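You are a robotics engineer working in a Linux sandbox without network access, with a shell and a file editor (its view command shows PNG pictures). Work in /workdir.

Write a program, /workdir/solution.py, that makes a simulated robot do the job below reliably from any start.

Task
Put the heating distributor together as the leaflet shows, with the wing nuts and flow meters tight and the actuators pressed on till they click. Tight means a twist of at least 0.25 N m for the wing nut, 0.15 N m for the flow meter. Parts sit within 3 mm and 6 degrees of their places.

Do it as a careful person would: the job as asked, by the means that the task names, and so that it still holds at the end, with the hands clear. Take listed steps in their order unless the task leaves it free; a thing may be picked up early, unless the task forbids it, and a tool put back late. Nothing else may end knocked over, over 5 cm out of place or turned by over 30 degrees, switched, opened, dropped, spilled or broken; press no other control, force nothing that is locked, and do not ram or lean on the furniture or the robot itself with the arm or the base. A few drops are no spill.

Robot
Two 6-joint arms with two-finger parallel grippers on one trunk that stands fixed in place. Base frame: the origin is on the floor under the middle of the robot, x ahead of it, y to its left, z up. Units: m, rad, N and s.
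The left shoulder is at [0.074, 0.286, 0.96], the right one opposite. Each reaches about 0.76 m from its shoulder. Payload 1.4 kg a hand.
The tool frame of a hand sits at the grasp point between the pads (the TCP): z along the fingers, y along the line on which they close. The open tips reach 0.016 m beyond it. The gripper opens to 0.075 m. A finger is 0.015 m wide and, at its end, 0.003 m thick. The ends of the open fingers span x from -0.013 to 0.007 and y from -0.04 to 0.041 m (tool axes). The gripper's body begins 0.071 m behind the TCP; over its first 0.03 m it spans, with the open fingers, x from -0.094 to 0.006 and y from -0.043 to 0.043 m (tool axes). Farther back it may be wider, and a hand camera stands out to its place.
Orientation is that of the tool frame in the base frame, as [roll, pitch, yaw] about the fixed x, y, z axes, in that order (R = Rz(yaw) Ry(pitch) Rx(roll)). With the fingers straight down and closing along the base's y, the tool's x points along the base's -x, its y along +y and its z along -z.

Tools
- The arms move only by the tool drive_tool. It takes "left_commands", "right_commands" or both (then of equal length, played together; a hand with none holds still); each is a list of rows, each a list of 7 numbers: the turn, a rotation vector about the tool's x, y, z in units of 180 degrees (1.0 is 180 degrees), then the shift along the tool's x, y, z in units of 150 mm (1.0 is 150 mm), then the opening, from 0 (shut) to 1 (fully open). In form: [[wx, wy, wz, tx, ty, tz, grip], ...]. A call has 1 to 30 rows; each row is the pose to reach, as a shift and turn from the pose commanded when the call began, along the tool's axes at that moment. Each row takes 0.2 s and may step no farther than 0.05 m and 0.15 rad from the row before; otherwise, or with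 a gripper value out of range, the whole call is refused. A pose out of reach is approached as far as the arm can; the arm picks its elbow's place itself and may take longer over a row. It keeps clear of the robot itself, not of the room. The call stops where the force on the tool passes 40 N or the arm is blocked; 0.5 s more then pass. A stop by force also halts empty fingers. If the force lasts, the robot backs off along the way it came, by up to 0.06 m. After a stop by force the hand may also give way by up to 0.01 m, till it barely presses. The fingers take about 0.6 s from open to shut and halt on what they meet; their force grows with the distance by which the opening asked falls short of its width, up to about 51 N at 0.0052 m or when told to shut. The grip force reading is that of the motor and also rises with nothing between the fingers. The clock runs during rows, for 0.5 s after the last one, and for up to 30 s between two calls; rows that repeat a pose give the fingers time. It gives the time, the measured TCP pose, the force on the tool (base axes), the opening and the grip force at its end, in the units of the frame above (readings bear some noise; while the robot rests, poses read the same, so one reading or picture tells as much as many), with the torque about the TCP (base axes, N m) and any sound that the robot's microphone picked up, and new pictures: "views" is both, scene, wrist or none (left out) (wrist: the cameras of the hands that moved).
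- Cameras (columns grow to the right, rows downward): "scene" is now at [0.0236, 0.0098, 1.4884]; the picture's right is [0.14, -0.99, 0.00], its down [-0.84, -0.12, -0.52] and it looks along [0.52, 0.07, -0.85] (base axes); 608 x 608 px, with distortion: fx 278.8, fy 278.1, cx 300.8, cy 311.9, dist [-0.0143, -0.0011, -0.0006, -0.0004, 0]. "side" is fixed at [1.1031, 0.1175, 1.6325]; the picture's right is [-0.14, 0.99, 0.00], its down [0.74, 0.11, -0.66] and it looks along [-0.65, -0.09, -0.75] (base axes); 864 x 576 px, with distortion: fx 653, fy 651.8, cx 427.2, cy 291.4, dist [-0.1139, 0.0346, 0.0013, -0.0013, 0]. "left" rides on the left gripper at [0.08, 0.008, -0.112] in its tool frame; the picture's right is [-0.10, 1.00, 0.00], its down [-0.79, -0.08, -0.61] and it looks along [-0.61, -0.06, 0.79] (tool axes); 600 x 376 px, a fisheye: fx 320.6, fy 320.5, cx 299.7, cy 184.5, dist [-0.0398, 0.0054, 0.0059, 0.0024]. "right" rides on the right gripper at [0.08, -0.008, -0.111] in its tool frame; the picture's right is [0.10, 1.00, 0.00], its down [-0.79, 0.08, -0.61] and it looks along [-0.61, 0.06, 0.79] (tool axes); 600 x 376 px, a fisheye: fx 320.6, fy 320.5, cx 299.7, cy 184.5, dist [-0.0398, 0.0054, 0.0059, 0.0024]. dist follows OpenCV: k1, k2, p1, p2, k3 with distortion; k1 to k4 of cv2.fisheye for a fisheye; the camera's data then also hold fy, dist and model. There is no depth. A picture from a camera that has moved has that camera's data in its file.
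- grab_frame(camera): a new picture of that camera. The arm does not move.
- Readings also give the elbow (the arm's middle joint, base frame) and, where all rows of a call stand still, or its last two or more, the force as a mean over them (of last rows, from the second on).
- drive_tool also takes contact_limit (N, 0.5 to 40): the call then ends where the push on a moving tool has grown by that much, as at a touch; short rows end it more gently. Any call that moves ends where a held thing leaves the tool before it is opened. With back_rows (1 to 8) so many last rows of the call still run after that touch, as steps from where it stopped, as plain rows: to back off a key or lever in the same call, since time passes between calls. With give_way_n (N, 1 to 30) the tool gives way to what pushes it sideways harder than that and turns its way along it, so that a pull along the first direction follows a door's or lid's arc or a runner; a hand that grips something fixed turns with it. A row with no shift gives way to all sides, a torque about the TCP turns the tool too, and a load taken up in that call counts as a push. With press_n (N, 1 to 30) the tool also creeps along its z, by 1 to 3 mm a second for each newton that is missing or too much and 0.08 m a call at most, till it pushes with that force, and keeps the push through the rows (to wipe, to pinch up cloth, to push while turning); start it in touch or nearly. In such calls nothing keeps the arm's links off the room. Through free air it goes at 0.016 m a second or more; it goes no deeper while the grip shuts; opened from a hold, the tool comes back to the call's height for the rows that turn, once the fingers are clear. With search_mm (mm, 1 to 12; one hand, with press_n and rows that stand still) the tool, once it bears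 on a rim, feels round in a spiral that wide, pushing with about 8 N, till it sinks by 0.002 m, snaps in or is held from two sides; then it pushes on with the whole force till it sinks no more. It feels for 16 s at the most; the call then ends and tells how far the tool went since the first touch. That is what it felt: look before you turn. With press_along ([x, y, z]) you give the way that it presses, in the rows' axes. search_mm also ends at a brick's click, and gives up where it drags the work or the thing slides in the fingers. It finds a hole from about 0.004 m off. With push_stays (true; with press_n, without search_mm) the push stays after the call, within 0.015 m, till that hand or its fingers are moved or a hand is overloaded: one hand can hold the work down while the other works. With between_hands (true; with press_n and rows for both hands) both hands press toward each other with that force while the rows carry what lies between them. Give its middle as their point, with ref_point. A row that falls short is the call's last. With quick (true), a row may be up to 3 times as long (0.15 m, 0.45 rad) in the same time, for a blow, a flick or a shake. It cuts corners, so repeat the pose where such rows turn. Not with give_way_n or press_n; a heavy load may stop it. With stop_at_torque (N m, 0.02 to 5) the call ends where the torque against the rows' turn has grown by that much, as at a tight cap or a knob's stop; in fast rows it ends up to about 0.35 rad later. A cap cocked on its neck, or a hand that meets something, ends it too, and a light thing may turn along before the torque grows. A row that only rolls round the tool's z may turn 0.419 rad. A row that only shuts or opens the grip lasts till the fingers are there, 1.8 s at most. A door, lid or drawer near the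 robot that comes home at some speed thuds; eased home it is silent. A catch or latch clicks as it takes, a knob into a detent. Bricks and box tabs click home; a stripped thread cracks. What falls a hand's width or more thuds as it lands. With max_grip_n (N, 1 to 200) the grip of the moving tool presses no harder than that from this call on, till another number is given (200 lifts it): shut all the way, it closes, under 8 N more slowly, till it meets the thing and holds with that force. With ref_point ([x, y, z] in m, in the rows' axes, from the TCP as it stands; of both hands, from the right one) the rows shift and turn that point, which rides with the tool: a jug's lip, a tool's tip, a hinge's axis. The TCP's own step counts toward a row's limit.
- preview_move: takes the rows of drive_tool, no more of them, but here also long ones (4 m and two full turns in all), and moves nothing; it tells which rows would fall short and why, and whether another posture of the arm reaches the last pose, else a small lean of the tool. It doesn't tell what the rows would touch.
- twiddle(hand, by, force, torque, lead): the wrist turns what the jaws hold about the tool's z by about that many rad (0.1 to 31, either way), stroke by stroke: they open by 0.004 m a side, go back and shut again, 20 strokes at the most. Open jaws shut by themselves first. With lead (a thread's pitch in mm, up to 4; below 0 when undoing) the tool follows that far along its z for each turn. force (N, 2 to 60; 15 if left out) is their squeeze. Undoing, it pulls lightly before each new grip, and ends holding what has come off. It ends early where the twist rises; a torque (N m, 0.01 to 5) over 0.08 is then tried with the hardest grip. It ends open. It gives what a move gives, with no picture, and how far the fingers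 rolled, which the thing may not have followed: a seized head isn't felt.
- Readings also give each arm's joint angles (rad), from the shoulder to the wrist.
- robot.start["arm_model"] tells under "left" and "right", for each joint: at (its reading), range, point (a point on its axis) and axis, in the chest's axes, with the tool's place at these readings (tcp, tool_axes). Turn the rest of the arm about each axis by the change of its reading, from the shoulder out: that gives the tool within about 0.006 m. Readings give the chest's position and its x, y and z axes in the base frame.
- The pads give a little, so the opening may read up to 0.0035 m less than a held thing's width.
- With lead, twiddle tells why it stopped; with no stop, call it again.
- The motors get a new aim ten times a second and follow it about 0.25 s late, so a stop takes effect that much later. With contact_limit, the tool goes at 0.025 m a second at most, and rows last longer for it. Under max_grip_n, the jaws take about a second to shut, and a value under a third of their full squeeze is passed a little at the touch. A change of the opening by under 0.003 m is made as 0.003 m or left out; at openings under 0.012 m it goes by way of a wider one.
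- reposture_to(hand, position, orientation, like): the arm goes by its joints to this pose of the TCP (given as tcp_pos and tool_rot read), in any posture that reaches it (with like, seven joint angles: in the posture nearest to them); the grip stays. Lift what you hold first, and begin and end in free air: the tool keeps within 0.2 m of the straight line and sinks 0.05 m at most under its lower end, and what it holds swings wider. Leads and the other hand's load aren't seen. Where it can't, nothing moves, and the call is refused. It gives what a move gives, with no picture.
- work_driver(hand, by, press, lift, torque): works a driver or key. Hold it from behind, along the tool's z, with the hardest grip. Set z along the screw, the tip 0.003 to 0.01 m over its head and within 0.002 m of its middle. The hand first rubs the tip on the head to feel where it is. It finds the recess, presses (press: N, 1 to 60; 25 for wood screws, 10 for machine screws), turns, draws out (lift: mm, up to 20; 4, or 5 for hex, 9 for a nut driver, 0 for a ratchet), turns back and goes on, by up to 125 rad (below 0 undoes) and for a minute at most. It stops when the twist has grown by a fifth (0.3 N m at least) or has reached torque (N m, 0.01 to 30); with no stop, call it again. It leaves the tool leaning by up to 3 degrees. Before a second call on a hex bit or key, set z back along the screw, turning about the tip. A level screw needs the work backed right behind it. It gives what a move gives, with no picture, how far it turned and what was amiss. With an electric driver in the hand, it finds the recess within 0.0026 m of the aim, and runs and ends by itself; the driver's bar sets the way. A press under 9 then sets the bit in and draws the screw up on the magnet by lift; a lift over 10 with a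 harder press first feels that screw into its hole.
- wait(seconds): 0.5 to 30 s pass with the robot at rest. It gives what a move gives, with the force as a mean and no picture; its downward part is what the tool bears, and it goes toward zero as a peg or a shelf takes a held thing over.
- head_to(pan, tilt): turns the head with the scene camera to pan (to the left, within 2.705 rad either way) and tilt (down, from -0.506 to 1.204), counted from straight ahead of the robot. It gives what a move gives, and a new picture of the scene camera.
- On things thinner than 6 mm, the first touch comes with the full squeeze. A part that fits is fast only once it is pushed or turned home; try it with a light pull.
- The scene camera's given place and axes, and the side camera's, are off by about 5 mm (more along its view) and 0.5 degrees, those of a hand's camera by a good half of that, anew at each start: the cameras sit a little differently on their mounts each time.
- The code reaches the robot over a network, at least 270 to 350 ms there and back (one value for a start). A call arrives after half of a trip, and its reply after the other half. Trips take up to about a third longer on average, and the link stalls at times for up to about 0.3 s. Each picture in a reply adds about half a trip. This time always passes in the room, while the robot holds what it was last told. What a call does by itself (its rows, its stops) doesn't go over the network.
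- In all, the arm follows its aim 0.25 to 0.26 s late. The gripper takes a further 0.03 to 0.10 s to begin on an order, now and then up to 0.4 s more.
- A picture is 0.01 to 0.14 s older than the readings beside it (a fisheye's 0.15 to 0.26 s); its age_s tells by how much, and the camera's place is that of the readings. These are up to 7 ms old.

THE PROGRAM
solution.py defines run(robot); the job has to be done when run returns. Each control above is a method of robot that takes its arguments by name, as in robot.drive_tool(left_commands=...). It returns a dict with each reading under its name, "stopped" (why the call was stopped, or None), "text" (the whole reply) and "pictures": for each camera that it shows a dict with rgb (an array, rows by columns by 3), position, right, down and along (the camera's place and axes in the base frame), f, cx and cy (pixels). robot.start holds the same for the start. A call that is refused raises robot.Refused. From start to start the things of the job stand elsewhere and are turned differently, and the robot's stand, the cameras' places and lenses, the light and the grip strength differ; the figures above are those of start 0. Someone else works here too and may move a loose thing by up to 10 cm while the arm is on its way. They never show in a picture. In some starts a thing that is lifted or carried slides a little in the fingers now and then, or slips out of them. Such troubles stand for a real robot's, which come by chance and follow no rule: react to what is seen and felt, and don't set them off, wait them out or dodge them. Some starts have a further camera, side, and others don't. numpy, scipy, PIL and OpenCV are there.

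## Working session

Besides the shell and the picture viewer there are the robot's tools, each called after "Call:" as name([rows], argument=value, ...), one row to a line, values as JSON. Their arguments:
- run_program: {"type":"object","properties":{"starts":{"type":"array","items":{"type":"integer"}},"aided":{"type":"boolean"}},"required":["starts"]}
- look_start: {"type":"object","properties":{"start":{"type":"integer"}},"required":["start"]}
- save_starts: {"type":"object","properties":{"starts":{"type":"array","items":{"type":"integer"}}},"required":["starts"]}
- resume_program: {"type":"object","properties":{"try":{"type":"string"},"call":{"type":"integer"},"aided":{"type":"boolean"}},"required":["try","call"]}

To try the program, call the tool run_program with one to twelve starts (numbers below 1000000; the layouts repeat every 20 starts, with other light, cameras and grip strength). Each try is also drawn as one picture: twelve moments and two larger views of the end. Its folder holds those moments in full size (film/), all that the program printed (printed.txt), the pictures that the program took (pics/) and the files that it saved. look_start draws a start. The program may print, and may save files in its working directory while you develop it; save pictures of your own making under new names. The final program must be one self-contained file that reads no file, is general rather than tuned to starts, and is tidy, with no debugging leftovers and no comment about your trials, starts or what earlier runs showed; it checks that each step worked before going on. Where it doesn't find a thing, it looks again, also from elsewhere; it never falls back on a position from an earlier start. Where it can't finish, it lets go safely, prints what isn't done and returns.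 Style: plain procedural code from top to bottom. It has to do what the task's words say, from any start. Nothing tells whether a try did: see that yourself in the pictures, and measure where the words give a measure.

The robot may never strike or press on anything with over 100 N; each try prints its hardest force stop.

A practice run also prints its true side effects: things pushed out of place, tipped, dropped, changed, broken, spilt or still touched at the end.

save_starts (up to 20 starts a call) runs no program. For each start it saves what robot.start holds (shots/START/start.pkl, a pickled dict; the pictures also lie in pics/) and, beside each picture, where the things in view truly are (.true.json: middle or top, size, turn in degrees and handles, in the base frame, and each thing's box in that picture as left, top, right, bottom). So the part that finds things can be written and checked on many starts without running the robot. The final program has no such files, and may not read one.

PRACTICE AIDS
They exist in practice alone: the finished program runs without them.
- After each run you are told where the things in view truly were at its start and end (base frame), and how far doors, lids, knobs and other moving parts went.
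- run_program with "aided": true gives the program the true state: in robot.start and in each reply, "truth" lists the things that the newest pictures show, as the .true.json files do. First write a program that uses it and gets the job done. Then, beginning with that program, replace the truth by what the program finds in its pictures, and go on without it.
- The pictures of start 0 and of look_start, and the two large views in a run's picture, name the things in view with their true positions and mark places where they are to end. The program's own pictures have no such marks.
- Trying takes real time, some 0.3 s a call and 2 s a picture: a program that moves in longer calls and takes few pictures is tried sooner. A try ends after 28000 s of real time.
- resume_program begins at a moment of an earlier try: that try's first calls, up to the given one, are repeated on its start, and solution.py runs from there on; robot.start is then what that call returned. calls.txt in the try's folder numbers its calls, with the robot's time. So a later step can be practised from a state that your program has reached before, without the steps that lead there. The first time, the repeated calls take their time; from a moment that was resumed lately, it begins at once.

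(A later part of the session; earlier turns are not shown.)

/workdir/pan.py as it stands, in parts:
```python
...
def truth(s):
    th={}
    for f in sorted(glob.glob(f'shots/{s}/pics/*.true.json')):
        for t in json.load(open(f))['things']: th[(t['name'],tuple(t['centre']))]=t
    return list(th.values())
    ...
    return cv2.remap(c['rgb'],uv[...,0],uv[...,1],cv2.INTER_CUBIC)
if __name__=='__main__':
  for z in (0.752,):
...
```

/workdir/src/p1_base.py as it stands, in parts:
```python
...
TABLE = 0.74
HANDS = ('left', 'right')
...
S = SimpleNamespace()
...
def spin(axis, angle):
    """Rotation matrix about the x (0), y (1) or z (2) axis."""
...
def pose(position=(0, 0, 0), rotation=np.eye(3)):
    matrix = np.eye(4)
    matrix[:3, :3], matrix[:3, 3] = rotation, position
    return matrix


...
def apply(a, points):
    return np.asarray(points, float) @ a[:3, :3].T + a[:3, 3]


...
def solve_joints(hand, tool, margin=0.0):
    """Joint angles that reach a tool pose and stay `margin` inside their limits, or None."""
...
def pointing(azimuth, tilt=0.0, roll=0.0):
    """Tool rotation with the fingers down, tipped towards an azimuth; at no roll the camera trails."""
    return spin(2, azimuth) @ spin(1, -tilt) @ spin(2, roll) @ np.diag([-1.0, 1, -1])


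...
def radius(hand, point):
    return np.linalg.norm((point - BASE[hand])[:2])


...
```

```bash
cd /workdir; cat src/p3_vision.py src/p4_plan.py src/p5_calib.py
```

```text
# ---------------------------------------------------------------- pictures

# Mean and spread of log(R/G), log(B/G) and log(G) for each stuff.
TINT = np.array([[.21, -.33, 4.9], [0, 0, 4.6], [.2, -.8, 4.8], [1.3, .25, 3.8], [-.7, .6, 4.3], [0, 0, 5.2],
                 [-.03, .06, 4.5], [.15, -.25, 3.4], [.03, -.03, 4.8], [0, 0, 4.0]])
SPREAD = np.array([[.05, .08, .4], [.06, .1, .8], [.08, .22, .6], [.35, .2, .5], [.25, .2, .5], [.04, .06, .35],
                   [.05, .08, .5], [.2, .3, .4], [.07, .1, .4], [.05, .05, .5]])


def look(camera):
    """A new picture, with the camera's corrected pose."""
    picture = S.robot.grab_frame(camera=camera)['pictures'][camera]
    left, _, right = np.linalg.svd(np.array([picture['right'], picture['down'], picture['along']]).T)
    view = SimpleNamespace(camera=camera, rgb=picture['rgb'], lens=picture, screens=[],
                           pose=pose(picture['position'], left @ right))
    view.linear = cv2.GaussianBlur((view.rgb.astype(np.float32) / 255) ** 2.2, (0, 0), 0.6)
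    if camera in HANDS:
        arm, width = S.arm[camera], round(1000 * opening(camera))
        view.joints = joints(camera) - arm.offset
        view.mount = inverse(forward(camera, readings(camera))) @ view.pose
        view.tool = tool_pose(camera)
        view.pose = view.tool @ arm.mount @ view.mount
        view.screens = [(finger_shape(width), view.tool), (palm_shape(width), view.tool)]
    return view


def project(view, local):
    """Pixels of points in the camera's frame."""
    lens, k = view.lens, view.lens['dist']
    if lens['model'] == 'fisheye':
        off = np.hypot(local[..., 0], local[..., 1]) + 1e-12
        angle = np.arctan2(off, local[..., 2])
        flat = local[..., :2] * (angle * np.polyval([k[3], k[2], k[1], k[0], 1], angle ** 2) / off)[..., None]
    else:
        a, b = local[..., 0] / local[..., 2], local[..., 1] / local[..., 2]
        r = a * a + b * b
        scale = np.polyval([k[4], k[1], k[0], 1], r)
        flat = np.stack([a * scale + 2 * k[2] * a * b + k[3] * (r + 2 * a * a),
                         b * scale + k[2] * (r + 2 * b * b) + 2 * k[3] * a * b], -1)
    return flat * [lens['f'], lens['fy']] + [lens['cx'], lens['cy']]


def pixels(view, points):
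    return project(view, apply(inverse(view.pose), points))


def in_frame(view, points, border=5):
    local = apply(inverse(view.pose), points)
    at = project(view, local)
    return (unit(local)[..., 2] > 0.3) & np.all((at > border) & (at < np.array(view.rgb.shape[1::-1]) - border), -1)


def rays(view, at):
    """Directions in the base frame through pixels."""
    lens, at = view.lens, np.array(at, float)
    matrix = np.array([[lens['f'], 0, lens['cx']], [0, lens['fy'], lens['cy']], [0, 0, 1]])
    undistort = cv2.fisheye.undistortPoints if lens['model'] == 'fisheye' else cv2.undistortPoints
    flat = undistort(at.reshape(-1, 1, 2), matrix, np.array(lens['dist'], float)).reshape(at.shape)
    return unit(np.concatenate([flat, np.ones_like(flat[..., :1])], -1)) @ view.pose[:3, :3].T


def on_plane(view, at, height):
    ray = rays(view, at)
    return view.pose[:3, 3] + ray * ((height - view.pose[2, 3]) / np.minimum(ray[..., 2:], -1e-3))


def cast(scene, origin, directions):
    """Distance to and stuff of what rays hit first among (shape, pose) pairs; wood where they hit nothing."""
    nearest, stuff = np.full(len(directions), np.inf), np.full(len(directions), WOOD)
    for form, where in scene:
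        start, along = apply(inverse(where), origin), directions @ where[:3, :3] + 1e-12
        ends = np.sort([(form.low - start) / along, (form.high - start) / along], axis=0)
        near = np.nonzero(ends[0].max(1) <= ends[1].min(1))[0]
        slope = along[near] @ form.planes[:, :3].T + 1e-15
        meet = -(form.planes[:, :3] @ start + form.planes[:, 3]) / slope
        enter = np.maximum.reduceat(np.where(slope < 0, meet, -np.inf), form.first, axis=1)
        leave = np.minimum.reduceat(np.where(slope > 0, meet, np.inf), form.first, axis=1)
        enter[(enter > leave) | (enter < 0)] = np.inf
        hit = enter.min(1) < nearest[near]
        nearest[near[hit]], stuff[near[hit]] = enter.min(1)[hit], form.stuff[enter.argmin(1)[hit]]
    return nearest, stuff


def tints(rgb):
    level = np.log(rgb + 10.0)
    return np.stack([level[..., 0] - level[..., 1], level[..., 2] - level[..., 1], level[..., 1]], -1)


# ---------------------------------------------------------------- fitting a shape's outline to a picture

def outline(view, form, where, others):
    """Visible edge samples between two stuffs: the samples, stuff inside and outside, and the way outwards."""
    edges = form.edges
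    sight = edges[:, :3] - apply(inverse(where), view.pose[:3, 3])
    rim = ((sight * edges[:, 6:9]).sum(1) < 0) != ((sight * edges[:, 9:]).sum(1) < 0)
    rim &= in_frame(view, apply(where, edges[:, :3]))
    edges, sight, own = edges[rim], sight[rim], form.edge_stuff[rim]
    distance = np.linalg.norm(sight, axis=1)
    out = unit(np.cross(sight, edges[:, 3:6]))
    out *= np.sign((out * (edges[:, 6:9] + edges[:, 9:])).sum(1) + 1e-9)[:, None]
    probes = np.vstack([unit(sight) + out * k / view.lens['f'] for k in (-0.05, -1.5, 1.5)])
    depth, stuff = cast([(form, where)] + others, view.pose[:3, 3], unit(probes) @ where[:3, :3].T)
    depth, stuff = depth.reshape(3, -1), stuff.reshape(3, -1)
    seen = (depth[0] > distance - 0.002) & (depth[2] > distance - 0.004)
    seen &= (stuff[0] == own) & (stuff[1] == own) & (stuff[2] != own)
    return edges[seen], own[seen], stuff[2, seen], out[seen]


def find_edges(view, form, where, others, reach):
    """For each outline sample: how the pose moves it, how far off the picture's edge is, and how clear it is."""
    edges, inner, outer, out = outline(view, form, where, others)
    if not len(edges):
        return np.zeros((0, 6)), np.zeros(0), np.zeros(0)
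    relative = inverse(view.pose) @ where
    local = apply(relative, edges[:, :3])
    at = project(view, local)
    flow = np.stack([(project(view, local + 1e-5 * relative[:3, k]) - at) / 1e-5 for k in range(3)], -1)
    along = unit(np.einsum('nij,nj->ni', flow, edges[:, 3:6]))
    normal = along[:, ::-1] * [1, -1]
    normal *= np.sign(np.einsum('ni,nij,nj->n', normal, flow, out))[:, None]
    pull = np.einsum('ni,nij->nj', normal, flow)
    steps = np.arange(-reach - 2, reach + 2.1, 0.5)
    line = at[:, None] + steps[:, None] * normal[:, None]
    profile = np.mean([cv2.remap(view.linear, (line + k * along[:, None]).astype(np.float32), None, cv2.INTER_LINEAR,
                                 borderMode=cv2.BORDER_REPLICATE) for k in (-1, 0, 1)], axis=0)
    shown = 255 * profile ** (1 / 2.2)
    tint, contrast = tints(shown), TINT[inner] - TINT[outer]
    weight = contrast / (SPREAD[inner] ** 2 + SPREAD[outer] ** 2)
    likeness = np.einsum('nsk,nk->ns', tint[:, :-8] - tint[:, 8:], weight / (weight * contrast).sum(1)[:, None])
    slope = np.linalg.norm(profile[:, 5:-3] - profile[:, 3:-5], axis=2)
    sharp = np.linalg.norm(shown[:, 5:-3] - shown[:, 3:-5], axis=2)
    peak = (slope[:, 1:-1] >= slope[:, :-2]) & (slope[:, 1:-1] > slope[:, 2:])
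    clear = (np.clip((likeness - 0.15) / 0.4, 0, 1) * sharp / (sharp + 8))[:, 1:-1] * peak
    rows, best = np.arange(len(edges)), (clear * np.exp(-0.5 * (steps[5:-5] / reach) ** 2)).argmax(1)
    a, b, c = (slope[rows, best + k] for k in range(3))
    off = steps[5:-5][best] + 0.5 * np.clip(0.5 * (a - c) / np.minimum(a - 2 * b + c, -1e-6), -1, 1)
    return np.hstack([pull, np.cross(edges[:, :3], pull)]), off, clear[rows, best]


def fit(sightings, guess, doubt, reaches=(10, 7, 5, 3, 2, 2)):
    """Refine a pose. A sighting is (view, shape, shape's pose relative to the fitted one, things in the way).

    `doubt` is the spread of the guess along and about its own axes. Gives the pose, the share and number of
    outline samples that agree, and the information matrix.
    """
    where, prior = guess, np.diag(1 / np.square(doubt))
    for reach in reaches:
        parts = []
        for view, form, relative, others in sightings:
            motion, off, clear = find_edges(view, form, where @ relative, others, reach)
            pull = motion[:, :3] @ relative[:3, :3].T
            turn = motion[:, 3:] @ relative[:3, :3].T + np.cross(relative[:3, 3], pull)
            parts.append(np.column_stack([pull, turn, off, clear]))
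        parts = np.vstack(parts)
        motion, off, clear = parts[:, :6], parts[:, 6], parts[:, 7]
        step, strayed = np.zeros(6), to_vector(inverse(guess) @ where)
        for scale in np.geomspace(reach, max(0.5, reach / 5), 6):
            weight = clear / (1 + ((off - motion @ step) / scale) ** 2) ** 2 / max(1, reach / 3) ** 2
            information = motion.T @ (motion * weight[:, None]) + prior
            step = np.linalg.solve(information, motion.T @ (weight * off) - prior @ strayed)
        where = where @ from_vector(step)
    hits = ((np.abs(off - motion @ step) < 1) & (clear > 0.2)).sum()
    return SimpleNamespace(pose=where, share=hits / max(1, len(off)), hits=hits, information=information)


def scene_around(view, *left_out):
    """What may hide a thing or lie behind it in a view."""
    return view.screens + [(thing.shape, thing.pose) for thing in S.things
                           if thing.kind in SHAPES and not any(thing is other for other in left_out)]


def fit_thing(view, thing, doubt, reaches=(10, 7, 5, 3, 2, 2), guess=None):
    sighting = (view, thing.shape, np.eye(4), scene_around(view, thing))
    return fit([sighting], thing.pose if guess is None else guess, doubt, reaches)


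# ---------------------------------------------------------------- keeping clear

@functools.lru_cache(None)
def hand_points(width):
    """Points on the hand at an opening in mm, and the room that each needs."""
    fingers = skin(finger_shape(width), 0.005)
    tips = [(x, side * (width / 2000 + y), z) for side in (-1, 1) for x, y, z in ((.006, .003, .016), (-.0075, .002, .0145))]
    fingers = np.vstack([fingers, tips])
    body = np.vstack([skin(palm_shape(width), 0.016), skin(CAMERA, 0.016)])
    return np.vstack([fingers, body]), np.r_[0.001 + 0.05 * (0.016 - fingers[:, 2]), np.full(len(body), 0.007)]


@functools.lru_cache(None)
def load_points(kind):
    return skin(SHAPES[kind], 0.012 if 'bar' in kind else 0.006)


def arm_points(hand, q, width):
    tool, points, _ = chain(hand, q)
    near, room = hand_points(5 * int(np.ceil(width / 0.005 - 0.01)))
    links = [np.linspace(points[2], points[3], 8), np.linspace(points[3], points[4], 3),
             np.linspace(points[4], apply(tool, (-0.044, 0, -0.125)), 3)]
    return np.vstack([apply(tool, near)] + links), np.r_[room, np.full(14, 0.045)]


def gap(points, room, left_out=(), enough=0.03):
    """The least spare room between points and the table, the trunk and the things."""
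    room = np.broadcast_to(room, len(points))
    least = min(enough, (points[:, 2] - room).min() - TABLE)
    scene = [(thing.shape, thing.pose, 0) for thing in S.things if not any(thing is other for other in left_out)]
    for form, where, extra in scene + [(TRUNK, np.eye(4), 0.012)]:
        local = (points - where[:3, 3]) @ where[:3, :3]
        near = np.maximum(form.low - local, local - form.high).max(1) - room - extra < least
        if near.any():
            beyond = local[near] @ form.planes[:, :3].T + form.planes[:, 3]
            least = min(least, (np.maximum.reduceat(beyond, form.first, axis=1).min(1) - room[near]).min() - extra)
    return least


def arm_gap(hand, q, width, left_out=()):
    return gap(*arm_points(hand, q, width), left_out)


def travel_gap(hand, q):
    """Spare room round the arm and its load."""
    arm = S.arm[hand]
    if arm.load is None:
        return arm_gap(hand, q, max(arm.width, opening(hand)))
    points, room = arm_points(hand, q, opening(hand))
    carried = apply(forward(hand, q) @ arm.hold, load_points(arm.load.kind))
    return gap(np.vstack([points, carried]), np.r_[room, np.full(len(carried), 0.002)], [arm.load])


def sweep(hand, start, goal, stride):
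    """Evenly spaced joint positions after `start` up to `goal`, with the tool about `stride` apart."""
    count = int(max(np.abs(goal - start) * [0.5, 0.4, 0.35, 0.3, 0.25, 0.25]) / stride) + 1
    return list(np.linspace(start, goal, count + 1)[1:])


def route(hand, goal, margin=0.02):
    """Corners of a way to a joint position that keeps `margin` clear, or as clear as its ends are."""
    start = joints(hand)
    ends = [(forward(hand, q)[:3, 3], travel_gap(hand, q) - 0.002) for q in (start, goal)]

    def passable(a, b):
        for q in sweep(hand, a, b, 0.015):
            point = forward(hand, q)[:3, 3]
            if travel_gap(hand, q) < min([margin] + [spare + 0.2 * np.linalg.norm(point - end) for end, spare in ends]):
                return False
        return True

    def ways_out(q):
        tool = forward(hand, q)
        outs = [solve_joints(hand, lifted(backed(tool, back), up), 0.05)
                for back, up in ((0, 0.04), (0.05, 0), (0, 0.09), (0.06, 0.06), (0, 0.15), (0.1, 0.1))]
        outs += [q + [0, -0.4, 0.3, 0, 0, 0], q + [0, -0.7, 0.5, 0, 0, 0]]
        return [q] + [out for out in outs if out is not None and slack(hand, out) > 0.05 and passable(q, out)]

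    if passable(start, goal):
        return [start, goal]
    pairs = sorted(itertools.product(ways_out(start), ways_out(goal)),
                   key=lambda pair: np.abs(np.diff([start, *pair, goal], axis=0)).max(1).sum())
    for a, b in pairs:
        if passable(a, b):
            return [start, a, b, goal]
    for a, b in pairs[::-1] * 3:
        between = (a + b) / 2 + S.random.normal(0, 0.3, 6) + [0, -0.3, 0, 0, 0, 0]
        if slack(hand, between) > 0.05 and passable(a, between) and passable(between, b):
            return [start, a, between, b, goal]
    raise Setback('no clear way for the %s arm' % hand)


def travel(hand, goal, margin=0.02, width=None):
    """Go to a joint position, round whatever is in the way."""
    arm = S.arm[hand]
    corners = route(hand, goal, margin)
    stride = 0.035 if arm.load is None else 0.022
    path = [q for a, b in zip(corners, corners[1:]) if b is not a for q in sweep(hand, a, b, stride)]
    if not follow(hand, path[:-1] + sweep(hand, ([corners[0]] + path)[-2], goal, stride / 2.5), width):
        raise Setback('the %s arm was stopped on its way' % hand)


def park(hand):
    side = 1 if hand == 'left' else -1
    rest = np.array([1.3 * side, -0.3, 1.9, 1.1, 0, 0])
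    if np.abs(joints(hand) - rest).max() > 0.2:
        travel(hand, rest, 0.028)


# ---------------------------------------------------------------- calibration on the stand

def viewpoint(hand, target, distance, roll, tilt, swing=0.0):
    """Joint position with a point in the open part of the hand camera's picture, or None."""
    rotation = pointing(bearing(hand, target) + swing, tilt, roll)
    sight = np.array([0.08, 0, -0.112]) + distance * unit(np.array([-0.33, 0, 1]))
    return solve_joints(hand, pose(target - rotation @ sight, rotation), 0.2)


def refit_arms(sightings):
    """Find the joint offsets and the stand's place that explain the pictures of it best."""
    stand = things_of('stand')[0]

    def misfit(unknown):
        where = S.stand_seen @ from_vector([unknown[12], unknown[13], 0, 0, 0, unknown[14]])
        rows = [unknown / ([0.04] * 12 + [0.006, 0.006, 0.015])]
        for view, seen, weight in sightings:
            offset = unknown[6 * HANDS.index(view.camera):][:6]
            camera = forward(view.camera, view.joints + offset) @ S.arm[view.camera].mount @ view.mount
            rows.append(weight @ to_vector(inverse(camera @ seen) @ where))
        return np.concatenate(rows)

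    unknown = least_squares(misfit, np.zeros(15), x_scale=0.01, loss='soft_l1', f_scale=2).x
    S.arm['left'].offset, S.arm['right'].offset = unknown[:6], unknown[6:12]
    stand.pose = S.stand_seen @ from_vector([unknown[12], unknown[13], 0, 0, 0, unknown[14]])


def sight_stand(view, stand, unsure):
    """Fit the stand in a hand picture; while `unsure`, from guesses all round its expected place."""
    turns = [(0, 0)] + [(a, b) for a in (-0.11, 0, 0.11) for b in (-0.11, 0, 0.11) if unsure and (a or b)]
    fits = []
    for a, b in turns:
        guess = view.pose @ from_vector([0, 0, 0, a, b, 0]) @ inverse(view.pose) @ stand.pose
        sighting = (view, stand.shape, np.eye(4), view.screens)
        fits.append(fit([sighting], guess, [0.02] * 3 + [0.06] * 3, (24, 20, 16, 12, 8, 5, 3, 2, 2)))
        if fits[-1].share > 0.6:
            break
    return max(fits, key=lambda found: found.hits)


def calibrate():
    """Learn where the hands truly are from pictures of the stand's coloured panels and of the fingers."""
    stand, sightings = things_of('stand')[0], []
    S.stand_seen = stand.pose
    for hand in sorted(HANDS, key=lambda name: radius(name, stand.pose[:3, 3])):
        views = []
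        for roll, swing in [(0, 0), (0.7, 0.4), (1.5, -0.3), (0.4, -0.5), (-0.4, 0.5), (-1.5, 0.3), (-0.8, -0.4),
                            (0, 0.1), (1, 0), (-1, 0), (0.2, 0.3), (-0.2, -0.3)]:
            tilts = np.arange(0, 1.3, 0.15)[::1 if len(views) % 2 else -1]
            spots = (viewpoint(hand, stand.pose[:3, 3], distance, roll, tilt, swing)
                     for distance in (0.27, 0.32, 0.38, 0.45) for tilt in tilts)
            least = 0.05 if len(views) < 2 else 0.025
            q = next((q for q in spots if q is not None and gap(*arm_points(hand, q, 0.075), enough=0.06) > least), None)
            if q is None or len(views) == 8:
                continue
            travel(hand, q, 0.028)
            view = look(hand)
            found = sight_stand(view, stand, len(views) < 3)
            if found.share > 0.4 and found.hits > 60:
                spread = 4 * np.linalg.inv(found.information) + np.diag(np.square([0.0012] * 3 + [0.005] * 3))
                sightings.append((view, inverse(view.pose) @ found.pose, np.linalg.cholesky(np.linalg.inv(spread)).T))
                views.append(view)
                refit_arms(sightings)
        if len(views) < 3:
            raise Setback('the %s camera could not make out the stand' % hand)
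        for view in views:
            view.pose = view.mount
        fingers = [(view, view.screens[0][0], np.eye(4), [(view.screens[1][0], np.eye(4))]) for view in views]
        S.arm[hand].mount = inverse(fit(fingers, np.eye(4), [0.002] * 3 + [0.004] * 3, (10, 8, 5, 3, 2, 2)).pose)
        refit_arms(sightings)
        park(hand)
```

```bash
cd /workdir; cat src/p6_skills.py src/dev.py e1.py e2.py build.py off.py; cat runs/010*/log.txt | tail -50; ls runs
```

```text
# ---------------------------------------------------------------- picking and placing

SMALL = ('nut', 'meter', 'actuator')
GRIP_WIDTH = {'red bar': 0.032, 'blue bar': 0.032, 'strap': 0.022, 'nut': 0.042, 'meter': 0.026, 'actuator': 0.04}
GRIP_FORCE = {'red bar': 200, 'blue bar': 200, 'strap': 30, 'nut': 25, 'meter': 30, 'actuator': 25}
ON_SIDE = np.array([[0, 0, 1], [1, 0, 0], [0, 1, 0.0]])


def lying(kind, centre, azimuth):
    """Pose of a small part on its side, with its top towards an azimuth."""
    rotation, size = spin(2, azimuth) @ ON_SIDE, SHAPES[kind].high
    return pose(np.r_[centre[:2], TABLE + size[1]] - rotation[:, 2] * size[2] / 2, rotation)


def middle(thing):
    return apply(thing.pose, (thing.shape.low + thing.shape.high) / 2)


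def levelled(where):
    return pose(np.r_[where[:2, 3], TABLE], spin(2, heading(where[:3, 0])))


def grasps(thing):
    """Tool poses in the thing's frame, each with a cost."""
    for flip, tilt in itertools.product((0, np.pi), np.radians(np.arange(-50, 51, 5))):
        if 'bar' in thing.kind:
            yield pose((-0.015, 0, 0.002), pointing(0, tilt, flip)), abs(tilt)
        elif thing.kind == 'strap':
            for along in (-0.03, 0.03):
                rotation = pointing(np.pi / 2, tilt, flip)
                yield pose(np.array([0, along, 0.006]) - 0.012 * rotation[:, 2], rotation), abs(tilt)
        else:
            height, depth = {'nut': (0.017, 0.01), 'meter': (0.025, 0.007), 'actuator': (0.032, 0.005)}[thing.kind]
            rotation = ON_SIDE.T @ pointing(np.pi, tilt, flip)
            yield pose(Z * height - depth * rotation[:, 2], rotation), 0


def reachable(hand, tools, width, margin=0.12):
    """A score for tool poses that the arm can all take with room to spare, or None."""
    path = []
    for tool in tools:
        path.append(solve_joints(hand, tool, margin))
        if path[-1] is None:
            return None
    room = arm_gap(hand, path[0], width)
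    if room < 0 or any(arm_gap(hand, q, width) < 0 for q in path[1:]):
        return None
    return min(room, 0.008) / 0.008 + min(min(slack(hand, q) for q in path), 0.4) / 0.4


def clear_width(thing):
    return min(0.075, GRIP_WIDTH[thing.kind] + 0.02)


def plan_carry(thing, goals, hands=HANDS, choices=None):
    """The best hand and grasp with which a thing can be picked up and put down at one of the goals."""
    best, start, width = None, thing.pose, clear_width(thing)
    for hand, (grasp, cost) in itertools.product(hands, choices or list(grasps(thing))):
        tool = start @ grasp
        pick_score = reachable(hand, [tool, backed(tool, 0.04), lifted(tool, 0.04)], width)
        for goal in goals if pick_score is not None else ():
            thing.pose, tool = goal, goal @ grasp
            score = reachable(hand, [tool, lifted(tool, 0.04), backed(tool, 0.03)], width - 0.008)
            thing.pose = start
            if score is not None and (best is None or pick_score + score - cost > best.score):
                best = SimpleNamespace(hand=hand, grasp=grasp, goal=goal, score=pick_score + score - cost)
    return best


def locate(view, thing):
    """Refit a loose thing in a hand picture. Gives its pose as this picture has it."""
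    if thing.kind in SMALL:
        guess = lying(thing.kind, middle(thing), heading(thing.pose[:3, 2]))
        found = fit_thing(view, thing, (0.006, 0.002, 0.006, 0.015, 0.15, 0.015), (14, 10, 7, 5, 3, 2, 2), guess)
    elif thing.kind == 'strap':
        found = fit_thing(view, thing, (0.006, 0.008, 0.002, 0.012, 0.012, 0.08), (14, 10, 7, 5, 3, 2, 2), levelled(thing.pose))
    else:
        found = fit_thing(view, thing, (0.008, 0.008, 0.005, 0.03, 0.02, 0.05), (14, 10, 7, 5, 3, 2, 2))
    say('locate', thing.kind, round(found.share, 2), found.hits, err(thing.pose, found.pose))
    thing.pose = found.pose
    snap(view, 'locate')
    return found


def locate_stand(view):
    """Refit the stand together with the bars that lie in it."""
    stand = things_of('stand')[0]
    members = [(stand, np.eye(4))] + [(bar, bar.place) for bar in things_of('red bar', 'blue bar') if bar.place is not None]
    sightings = [(view, thing.shape, relative, scene_around(view, thing)) for thing, relative in members]
    found = fit(sightings, levelled(stand.pose), (0.006, 0.006, 0.004, 0.015, 0.015, 0.03))
    say('stand', round(found.share, 2), found.hits, err(stand.pose, found.pose), mm(np.sqrt(np.diag(np.linalg.inv(found.information)))))
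    stand.pose = found.pose
    for thing in S.things:
        if thing.place is not None:
            thing.pose = stand.pose @ thing.place
    return found


def locate_load(view):
    """Refit what the hand holds."""
    arm = S.arm[view.camera]
    thing = arm.load
    doubt = (0.003, 0.0006, 0.003, 0.01, 0.05, 0.01)
    found = fit([(view, thing.shape, arm.hold, view.screens)], view.tool, doubt, (8, 5, 3, 2, 2))
    say('load', round(found.share, 2), found.hits, err(np.eye(4), inverse(view.tool) @ found.pose), mm(np.sqrt(np.diag(np.linalg.inv(found.information)))))
    thing.pose = found.pose @ arm.hold
    arm.hold = inverse(view.tool) @ thing.pose
    return found


def pick(hand, thing, grasp):
    arm, width = S.arm[hand], clear_width(thing)
    travel(hand, solve_joints(hand, backed(thing.pose @ grasp, 0.04)), width=width)
    for distance in (0.015, 0):
        locate(look(hand), thing)
        goal = backed(thing.pose @ grasp, distance)
        shift(hand, goal, 0.006)
    settle(hand, goal, 0.0015, 4)
    say('at grasp', err(goal, tool_pose(hand)))
    arm.hold = inverse(tool_pose(hand)) @ thing.pose
    set_jaws(hand, 0, GRIP_FORCE[thing.kind])
    say('closed', opening(hand), S.reply[hand + '_grasp_force'], force(hand))
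    if abs(opening(hand) - GRIP_WIDTH[thing.kind]) > 0.005:
        set_jaws(hand, width)
        raise Setback('the fingers missed the ' + thing.kind)
    arm.hold = pose((0, -(arm.hold @ grasp)[1, 3], 0)) @ arm.hold
    arm.load = thing
    goal = lifted(tool_pose(hand), 0.04)
    shift(hand, goal, 0.006)
    say('lifted', err(goal, tool_pose(hand)), opening(hand), force(hand))
    settle(hand, goal, 0.005)
    view = look(hand)
    locate_load(view)
    snap(view, 'held')


def align(hand, place, height, within):
    """Hold the load `height` over its place on the stand, as the hand's camera sees both."""
    arm = S.arm[hand]
    for attempt in range(7):
        view = look(hand)
        locate_load(view)
        locate_stand(view)
        snap(view, 'align')
        goal = lifted(things_of('stand')[0].pose @ place, height)
        miss = goal[:3, 3] - arm.load.pose[:3, 3]
        angle = apart(arm.load.pose, goal)[1]
        say('align', err(arm.load.pose, goal))
        if np.linalg.norm(miss[:2]) < within[0] and abs(miss[2]) < 0.003 and angle < within[1]:
            break
        if np.linalg.norm(miss[:2]) < 0.003 and abs(miss[2]) < 0.003 and angle < 0.6 * within[1]:
            nudge(hand, arm.load.pose[:3, 3], miss)
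        else:
            shift(hand, goal @ inverse(arm.hold), 0.005)
            settle(hand, goal @ inverse(arm.hold), 0.0015, 2)
    return goal


def release(hand, clearance=0.012):
    arm = S.arm[hand]
    set_jaws(hand, opening(hand) + clearance)
    arm.load = None
    shift(hand, backed(tool_pose(hand), 0.04), 0.008)


# ======================================================== development aids
import pickle, base64, zlib, time, sys, traceback
np.set_printoptions(precision=4,suppress=True,linewidth=170)
LOGF=None
def say(*a):
    global LOGF
    if LOGF is None: LOGF=open('log.txt','w')
    print('[%d t%.0f]'%(CALLS[0],S.reply['time']),*a,file=LOGF); LOGF.flush()
CALLS=[0]; VIEWS=[]
class Spy:
    def __init__(s,r): s.r=r; s.start=r.start; s.Refused=r.Refused
    def __getattr__(s,n):
        def f(**k):
            out=getattr(s.r,n)(**k); CALLS[0]+=1
            if n=='grab_frame':
                S.reply['truth']=out.get('truth')
                if not VIEWS: say(list(out),out['text'][:300],{a:b for a,b in out['pictures'][k['camera']].items() if a!='rgb'})
            if out.get('stopped') or 'out of reach' in out.get('text','') or n in('twiddle',) or 'search_mm' in k or 'sound' in out.get('text','') or 'click' in out.get('text',''):
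                say('   >>',n,{a:b for a,b in k.items() if 'commands' not in a},out.get('stopped'),'|',' / '.join(l for l in out['text'].split('\n') if not l.startswith(('left_','right_','chest','head','time','truth')))[:600])
            return out
        return f
def mm(v): return (np.array(v)*1000).round(1)
def deg(v): return np.degrees(v).round(1)
def err(a,b):
    return '%s mm %s deg'%(mm(b[:3,3]-a[:3,3]),deg(Rotation.from_matrix(b[:3,:3]@a[:3,:3].T).as_rotvec()))
def force(h): return S.reply.get(h+'_mean force',S.reply[h+'_ft_force']),S.reply[h+'_wrist_torque']
def draw(view,scene,scale=1.0,others=None):
    im=cv2.resize(view.rgb[:,:,::-1],None,fx=scale,fy=scale,interpolation=cv2.INTER_CUBIC)
    for k,(m,T) in enumerate(scene):
        e=outline(view,m,T,view.screens+[s for j,s in enumerate(scene) if j!=k])[0]
        for u,v in pixels(view,apply(T,e[:,:3])).reshape(-1,2):
            cv2.circle(im,(int(((u+.5)*scale-.5)*16),int(((v+.5)*scale-.5)*16)),9,(0,255,0),-1,cv2.LINE_AA,4)
    return im
def snap(view,tag):
    VIEWS.append(dict(call=CALLS[0],tag=tag,view={k:v for k,v in vars(view).items() if k not in('linear','screens','chance','tint')},width=opening(view.camera) if view.camera in HANDS else 0,
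        things=[(t.kind,t.pose.copy()) for t in S.things if t.kind in SHAPES],truth=S.reply.get('truth')))
def checkpoint(name):
    keep={k:v for k,v in vars(S).items() if k not in('robot','reply')}
    shapes=[t.shape for t in S.things]
    for t in S.things:
        if t.kind in SHAPES: t.shape=None
    pickle.dump((CALLS[0],keep),open('ck_%s.pkl'%name,'wb')); say('checkpoint',name)
    for t,s in zip(S.things,shapes): t.shape=s
def restore(robot,blob):
    CALLS[0],keep=pickle.loads(zlib.decompress(base64.b64decode(blob))); vars(S).update(keep); S.robot=robot; S.reply=robot.start
    for t in S.things:
        if t.kind in SHAPES: t.shape=SHAPES[t.kind]
NAMES={'distributor stand':'stand','red flow bar':'red bar','blue return bar':'blue bar','clamp strap':'strap','wing nut':'nut','flow meter':'meter','valve actuator':'actuator','meter holder':'holder','bar rest':'rest'}
def truth(kind=None):
    T=S.reply.get('truth') or []
    return [(t['name'],t['centre'],t['yaw'],t['tilt']) for t in T if kind is None or NAMES.get(t['name'])==kind]
def run(robot):
    robot=Spy(robot)
    try:
        if RESUME: restore(robot,RESUME)
        else: begin(robot)
        main()
    except Exception:
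        say(traceback.format_exc()); print(traceback.format_exc()[-600:])
    finally:
        pickle.dump(VIEWS,open('views.pkl','wb'))
def from_truth():
    seen={}
    def note():
        for t in S.reply['truth']: seen[t['name'],tuple(t['centre'])]=t
    note()
    for h in HANDS:
        side=1 if h=='left' else -1
        follow(h,sweep(h,joints(h),np.array([1.3*side,-0.3,1.9,1.1,0,0]),0.035))
    for pan in (-0.5,0.9,0.2):
        S.reply=S.robot.head_to(pan=pan,tilt=1.0); note()
    for t in seen.values():
        k=NAMES.get(t['name']); c=np.array(t['centre']); yaw=np.radians(t['yaw']); R=spin(2,yaw); flat=pose([c[0],c[1],TABLE],R)
        say(t)
        if k in('stand','strap','holder','rest'): add_thing(k,flat)
        elif k and 'bar' in k: add_thing(k,pose(c+R@[0.02,0,0.004],R))
        elif k: add_thing(k,lying(k,c,yaw-np.pi/2))
        elif t['name']=='distributor leaflet': add_thing('leaflet',flat,shape([solid([(x,y,z) for x in(-215,215) for y,z in((-95,0),(80,255),(100,255),(100,0))],WHITE,0)]))
        elif 'leaflet' not in t['name']: add_thing('other',flat,shape([box(np.array([-500,500])*t['size'][0],np.array([-500,500])*t['size'][1],(0,1000*(t['foot_top_z'][1]-TABLE)),WHITE,0)]))
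    if not things_of('rest'):
        a,b=things_of('red bar')[0].pose,things_of('blue bar')[0].pose
        add_thing('rest',pose(np.r_[(a+b)[:2,3]/2,TABLE],a[:3,:3]))
def put(thing,place_options,height,within,depth):
    stand=things_of('stand')[0]
    t=time.time(); plan=plan_carry(thing,[stand.pose@p for p in place_options]); h=plan.hand; arm=S.arm[h]
    say('plan',thing.kind,h,plan.score,plan.grasp[:3,2],time.time()-t); place=inverse(stand.pose)@plan.goal
    pick(h,thing,plan.grasp)
    travel(h,solve_joints(h,lifted(plan.goal,height+0.012)@inverse(arm.hold)))
    goal=align(h,place,height,within)
    end=lifted(goal,-height-depth)@inverse(arm.hold)
    shift(h,end,0.003,free=False)
    say('down',err(end,tool_pose(h)),force(h))
    view=look(h); locate_load(view); locate_stand(view); snap(view,'down'); say('seated',err(place,inverse(stand.pose)@thing.pose),truth(thing.kind),truth('stand'))
    release(h)
    view=look(h); locate(view,thing); thing.place=None; p=thing.pose; locate_stand(view); thing.place=inverse(stand.pose)@p; say('placed',err(place,thing.place),truth(thing.kind),truth('stand'))
def main():
    for kind,y in(('red bar',.055),('blue bar',-.055)):
        put(things_of(kind)[0],[pose((0,y,0.06))],0.026,(0.0015,0.012),0.006)
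    checkpoint('bars')
"""build.py EXPFILE [RUN CHECKPOINT]: development build of solution.py"""
import sys,glob,base64,zlib,pickle
src=''.join(open(f).read() for f in sorted(glob.glob('src/p*.py')))+open('src/dev.py').read()
blob=''
if len(sys.argv)>2:
    f=glob.glob(f'runs/{sys.argv[2]}*/ck_{sys.argv[3]}.pkl')[0]; raw=open(f,'rb').read()
    blob=base64.b64encode(zlib.compress(raw)).decode(); print(f,'call',pickle.loads(raw)[0])
open('solution.py','w').write(src+'RESUME=%r\n'%blob+open(sys.argv[1]).read())
"""offline helpers: import * gives the program's namespace plus stored views"""
import glob,pickle
exec(''.join(open(f).read() for f in sorted(glob.glob('src/p*.py')))+open('src/dev.py').read())
def load_ck(run,name):
    _,keep=pickle.load(open(glob.glob(f'runs/{run}*/ck_{name}.pkl')[0],'rb')); vars(S).update(keep)
    for t in S.things:
        if t.kind in SHAPES: t.shape=SHAPES[t.kind]
def load_views(run):
    out=[]
    for e in pickle.load(open(glob.glob(f'runs/{run}*/views.pkl')[0],'rb')):
        v=SimpleNamespace(**e['view']); v.linear=cv2.GaussianBlur((v.rgb.astype(np.float32)/255)**2.2,(0,0),0.6); w=round(1000*e['width'])
        v.screens=[(finger_shape(w),v.tool),(palm_shape(w),v.tool)] if v.camera in HANDS else []
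        v.call,v.tag,v.things,v.truth,v.width=e['call'],e['tag'],e['things'],e['truth'],e['width']; out.append(v)
    return out
def grid(ims,cols,f='v/a.png'):
    H=max(i.shape[0] for i in ims); W=max(i.shape[1] for i in ims)
    ims=[cv2.copyMakeBorder(i,0,H-i.shape[0],0,W-i.shape[1],0) for i in ims]
    while len(ims)%cols: ims.append(ims[0]*0)
    cv2.imwrite(f,np.vstack([np.hstack(ims[i:i+cols]) for i in range(0,len(ims),cols)]))
def label(im,t): return cv2.putText(np.ascontiguousarray(im),str(t),(3,14),0,.5,(0,255,255))
[43 t132] plan red bar left 2.730059595941347 [ 0.2588  0.     -0.9659] 0.06946325302124023
[45 t137] ['stopped', 'text', 'taken', 'truth', 'pictures'] taken {'position': array([0.3203, 0.6785, 0.9244]), 'right': array([0.1402, 0.989 , 0.0452]), 'down': array([ 0.5964, -0.1208,  0.7935]), 'along': array([ 0.7903, -0.0843, -0.6069]), 'f': 320.6, 'cx': 299.7, 'cy': 184.5, 'fy': 320.5, 'dist': array([-0.0398,  0.0054,  0.0059,  0.0024]), 'model': 'fisheye', 'age_s': 0.235}
[45 t137] locate red bar 0.61 180 [ 1.4 -1.4 -3.7] mm [ 1.3 -0.  -0. ] deg
[47 t140] locate red bar 0.58 115 [-0.  -0.7  0.5] mm [-0.1 -0.3 -0.2] deg
[52 t148] at grasp [2.1 1.1 7.2] mm [ 0.1 -0.4 -0.1] deg
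[53 t150] closed 0.0338 57.0 ([0.67, -0.17, 0.89], [-0.04, 0.12, 0.05])
[54 t152] lifted [-10.6  -4.1 -18.7] mm [-1.9  2.3 -0.1] deg 0.0338 ([-3.1, -3.3, -8.3], [0.09, -0.03, 0.05])
[58 t157] load 0.57 114 [-0.7 -0.3  0.4] mm [-0.1  0.3  0.3] deg [0.3 0.1 0.4 8.1 5.1 3.1]
[60 t164] load 0.64 126 [-1.5  0.7 -0.4] mm [-0.   0.   0.4] deg [0.3 0.1 0.4 8.2 4.8 3. ]
[60 t164] stand 1.0 181 [-0.5  2.3  1. ] mm [0.4 0.1 0.6] deg [0.4 0.1 0.3 3.6 3.9 2.6]
[60 t164] align [ -0.5  -0.7 -15.1] mm [-2.2  1.   1.4] deg
[64 t169] load 0.61 120 [ 0.  -0.4  0.1] mm [-0.3 -0.2  0.1] deg [0.3 0.1 0.4 8.5 4.8 2.9]
[64 t169] stand 0.96 177 [-0.5 -3.1  0.1] mm [-0.2  0.1 -0.5] deg [0.3 0.1 0.2 3.1 2.3 1.9]
[64 t169] align [1.4 0.1 1.2] mm [ 0.  -0.3 -0.3] deg
[65 t173] down [ 1.6 -0.5  7.9] mm [-0.2 -0.7 -0.3] deg ([0.4, 2.2, -0.7], [-0.22, -0.02, 0.06])
[66 t173] load 0.53 104 [ 0.3 -0.2 -0.2] mm [-0.2  0.2  0.1] deg [0.3 0.1 0.3 7.9 4.7 2.6]
[66 t173] stand 0.94 211 [ 0.8 -0.9 -0. ] mm [ 0.2 -0.2 -0.1] deg [0.2 0.1 0.2 2.4 1.7 1.6]
[66 t173] seated [-1.   0.8  1.8] mm [ 0.7 -0.1 -0.3] deg [('red flow bar', [0.496, 0.377, 0.804], -90.0, 0)] [('distributor stand', [0.44, 0.36, 0.793], -90.0, 0)]
[69 t178] locate red bar 0.61 164 [ 0.7 -0.2 -1. ] mm [-0.1 -0.1  0.3] deg
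[69 t178] stand 0.97 245 [ 0.5 -0.4 -0.9] mm [-0.1  0.1  0.1] deg [0.3 0.1 0.3 3.  2.3 1.7]
[69 t178] placed [-1.   0.9  1.8] mm [ 0.9 -0.2 -0.1] deg [('red flow bar', [0.496, 0.377, 0.804], -90.0, 0)] [('distributor stand', [0.44, 0.36, 0.793], -90.0, 0)]
[69 t178] Traceback (most recent call last):
  File "solution.py", line 987, in run
    main()
    ~~~~^^
  File "solution.py", line 1029, in main
    put(things_of(kind)[0],[pose((0,y,0.06))],0.026,(0.0015,0.012),0.006)
    ~~~^^^^^^^^^^^^^^^^^^^^^^^^^^^^^^^^^^^^^^^^^^^^^^^^^^^^^^^^^^^^^^^^^^
  File "solution.py", line 1016, in put
    t=time.time(); plan=plan_carry(thing,[stand.pose@p for p in place_options]); h=plan.hand; arm=S.arm[h]
                                                                                   ^^^^^^^^^
AttributeError: 'NoneType' object has no attribute 'hand'

002_start0
003_start5
004_start5
005_start5
006_start1
006_start25
006_start3
007_start5
008_start5
009_start5
010_start5
```

View /workdir/start0/pics/000_scene.png

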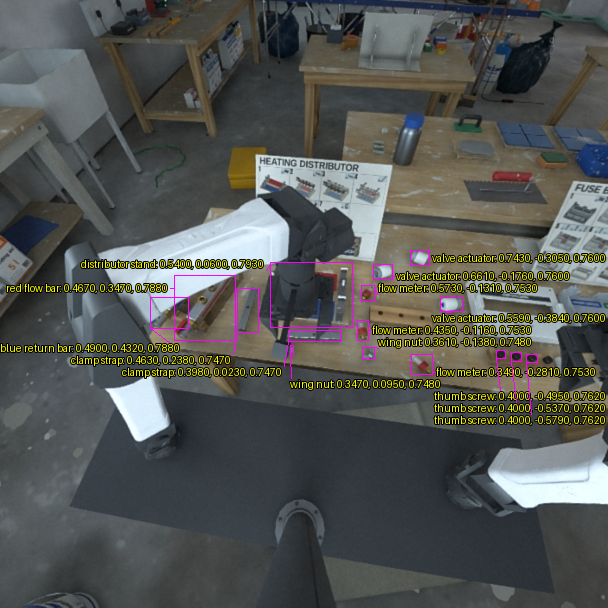

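View /workdir/start0/pics/000_side.png

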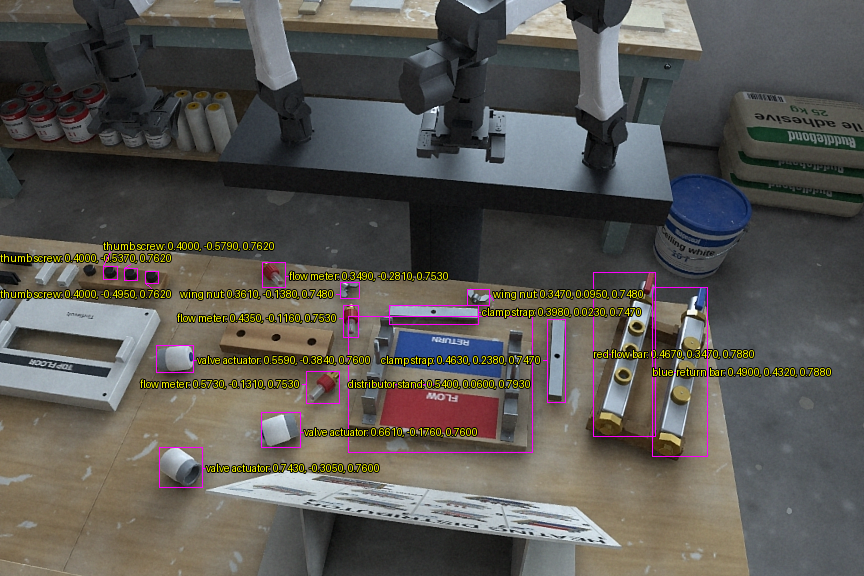

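```bash
cd /workdir; cat pan.py | head -30; cat > k1.py <<'E'
from off import *
import json
S.arm={h:SimpleNamespace(offset=np.zeros(6)) for h in HANDS}
def tr(s):
    out={}
    for f in glob.glob(f'shots/{s}/pics/*.true.json'):
        d=json.load(open(f)); d=d if isinstance(d,list) else d.get('things',d)
        for t in d: out[t['name'],tuple(t['centre'])]=t
    return list(out.values())
if __name__=='__main__':
  for s in range(20):
    st=[t for t in tr(s) if t['name']=='distributor stand'][0]
    P=pose([*st['centre'][:2],TABLE],spin(2,np.radians(st['yaw'])))
    pts=apply(P,[(-.1055,0,0),(.1055,0,0),(-.05,.055,0),(0,.055,0),(.05,.055,0),(-.05,-.055,0),(0,-.055,0),(.05,-.055,0)])
    print(s,st['centre'][:2],st['yaw'],' '.join('%s%.2f'%min(((h[0],radius(h,p)) for h in HANDS),key=lambda a:a[1]) for p in pts))
  print('range of azimuth (deg) at z=.845')
  for r in np.arange(.40,.76,.03):
    row=[]
    for tilt in range(0,91,10):
        ok=[solve_joints('left',pose([.06+r,.3,.845],pointing(np.radians(a),np.radians(tilt))),0.08) is not None for a in range(0,181,2)]
        n=ok.index(False) if False in ok else 91
        row.append('%4d'%(2*max(0,n-1)*2))
    print('%.2f'%r,*row)
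E
python3 k1.py
```

```text
from cam0 import *
from lib0 import pose,Rz,inv
import glob
def truth(s):
    th={}
    for f in sorted(glob.glob(f'shots/{s}/pics/*.true.json')):
        for t in json.load(open(f))['things']: th[(t['name'],tuple(t['centre']))]=t
    return list(th.values())
def ortho(c,T,ext,res,Tc=None):
    xs=np.arange(ext[0],ext[1],res); ys=np.arange(ext[3],ext[2],-res)
    X,Y=np.meshgrid(xs,ys); P=np.stack([X,Y,0*X],-1)@T[:3,:3].T+T[:3,3]
    uv=proj(c,P,Tc).astype(np.float32)
    return cv2.remap(c['rgb'],uv[...,0],uv[...,1],cv2.INTER_CUBIC)
if __name__=='__main__':
  for z in (0.752,):
    out=[]
    for s in range(20):
        t=[t for t in truth(s) if 'stand' in t['name']][0]
        T=pose([t['centre'][0],t['centre'][1],z],Rz(np.radians(t['yaw'])))
        c=loadpic(f'shots/{s}/pics/000_side.png')
        o=ortho(c,T,(-.16,.16,-.13,.13),0.0005).astype(float)+1
        red=(o[...,0]-o[...,1])/(o[...,0]+o[...,1])>0.4; blue=(o[...,2]-o[...,0])/(o[...,2]+o[...,0])>0.2
        row=[]
        for m in (red,blue):
            n,l,st,_=cv2.connectedComponentsWithStats(m.astype(np.uint8)); k=1+np.argmax(st[1:,4]); m=l==k
            ys,xs=np.nonzero(m)
            x0=np.median([xs[ys==y].min() for y in np.unique(ys)]); x1=np.median([xs[ys==y].max() for y in np.unique(ys)])
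            y0=np.median([ys[xs==x].min() for x in np.unique(xs)]); y1=np.median([ys[xs==x].max() for x in np.unique(xs)])
            row+=[-160+x0*.5-.25,-160+x1*.5+.25,130-y1*.5-.25,130-y0*.5+.25]
        r=np.array(row); print(s,r.round(1),'len',r[1]-r[0],r[5]-r[4],'wid',r[3]-r[2],r[7]-r[6],'gap',r[2]-r[7]); out.append(r)
0 [0.54, 0.06] -90.0 l0.50 r0.54 l0.57 l0.59 l0.61 l0.47 l0.49 l0.51
1 [0.506, 0.002] 98.0 r0.50 l0.47 r0.47 r0.49 l0.46 r0.57 l0.58 l0.55
2 [0.55, 0.205] 98.0 l0.54 l0.48 l0.47 l0.45 l0.43 l0.57 l0.55 l0.54
3 [0.501, 0.206] -95.0 l0.45 l0.48 l0.50 l0.51 l0.51 l0.39 l0.40 l0.41
4 [0.562, 0.156] 180.0 l0.62 l0.42 l0.59 l0.54 l0.49 l0.56 l0.51 l0.46
5 [0.44, 0.36] -90.0 l0.41 l0.38 l0.45 l0.44 l0.44 l0.34 l0.33 l0.33
6 [0.537, 0.224] -86.0 l0.47 l0.52 l0.53 l0.54 l0.55 l0.42 l0.43 l0.44
7 [0.617, 0.106] -79.0 l0.54 l0.65 l0.62 l0.64 l0.66 l0.52 l0.54 l0.57
8 [0.572, -0.01] -95.0 l0.56 r0.54 l0.63 r0.63 r0.61 l0.53 r0.54 r0.51
9 [0.54, 0.06] -90.0 l0.50 r0.54 l0.57 l0.59 l0.61 l0.47 l0.49 l0.51
10 [0.493, 0.242] -89.0 l0.43 l0.46 l0.49 l0.49 l0.50 l0.38 l0.38 l0.39
11 [0.591, 0.165] 98.0 l0.60 l0.52 l0.52 l0.50 l0.48 l0.62 l0.60 l0.58
12 [0.494, 0.139] 1.0 l0.37 l0.56 l0.40 l0.45 l0.49 l0.44 l0.49 l0.53
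13 [0.513, 0.208] -86.0 l0.45 l0.50 l0.51 l0.52 l0.53 l0.40 l0.41 l0.43
14 [0.519, 0.189] -87.0 l0.45 l0.51 l0.51 l0.53 l0.54 l0.41 l0.42 l0.44
15 [0.594, 0.155] -107.0 l0.57 l0.56 l0.61 l0.61 l0.61 l0.50 l0.50 l0.50
16 [0.64, 0.13] 84.0 l0.63 l0.59 l0.56 l0.55 l0.54 l0.67 l0.66 l0.65
17 [0.525, 0.192] -85.0 l0.46 l0.52 l0.52 l0.53 l0.55 l0.41 l0.43 l0.45
18 [0.607, 0.336] -101.0 l0.58 l0.53 l0.62 l0.60 l0.59 l0.51 l0.50 l0.48
19 [0.59, 0.11] -90.0 l0.54 l0.61 l0.60 l0.62 l0.63 l0.50 l0.51 l0.53
range of azimuth (deg) at z=.845
0.40  236  228  220  208  196  180  168  152    0    0
0.43  236  228  220  208  196  184  172  156    0    0
0.46  236  228  220  208  196  184  172  160  148    0
0.49    0  228  212  192  180  172  168  160  148    0
0.52    0    0  168  168  164  164  160  156  148    0
0.55    0    0   80  132  144  148  148  148  148    0
0.58    0    0    0   84  116  132  136  140  140  132
0.61    0    0    0    0   88  112  124  128  136  132
0.64    0    0    0    0   36   88  104  116  128  136
0.67    0    0    0    0    0   52   84  100  112  120
0.70    0    0    0    0    0    0   52   80   92   96
0.73    0    0    0    0    0    0    0   48   68   72
```

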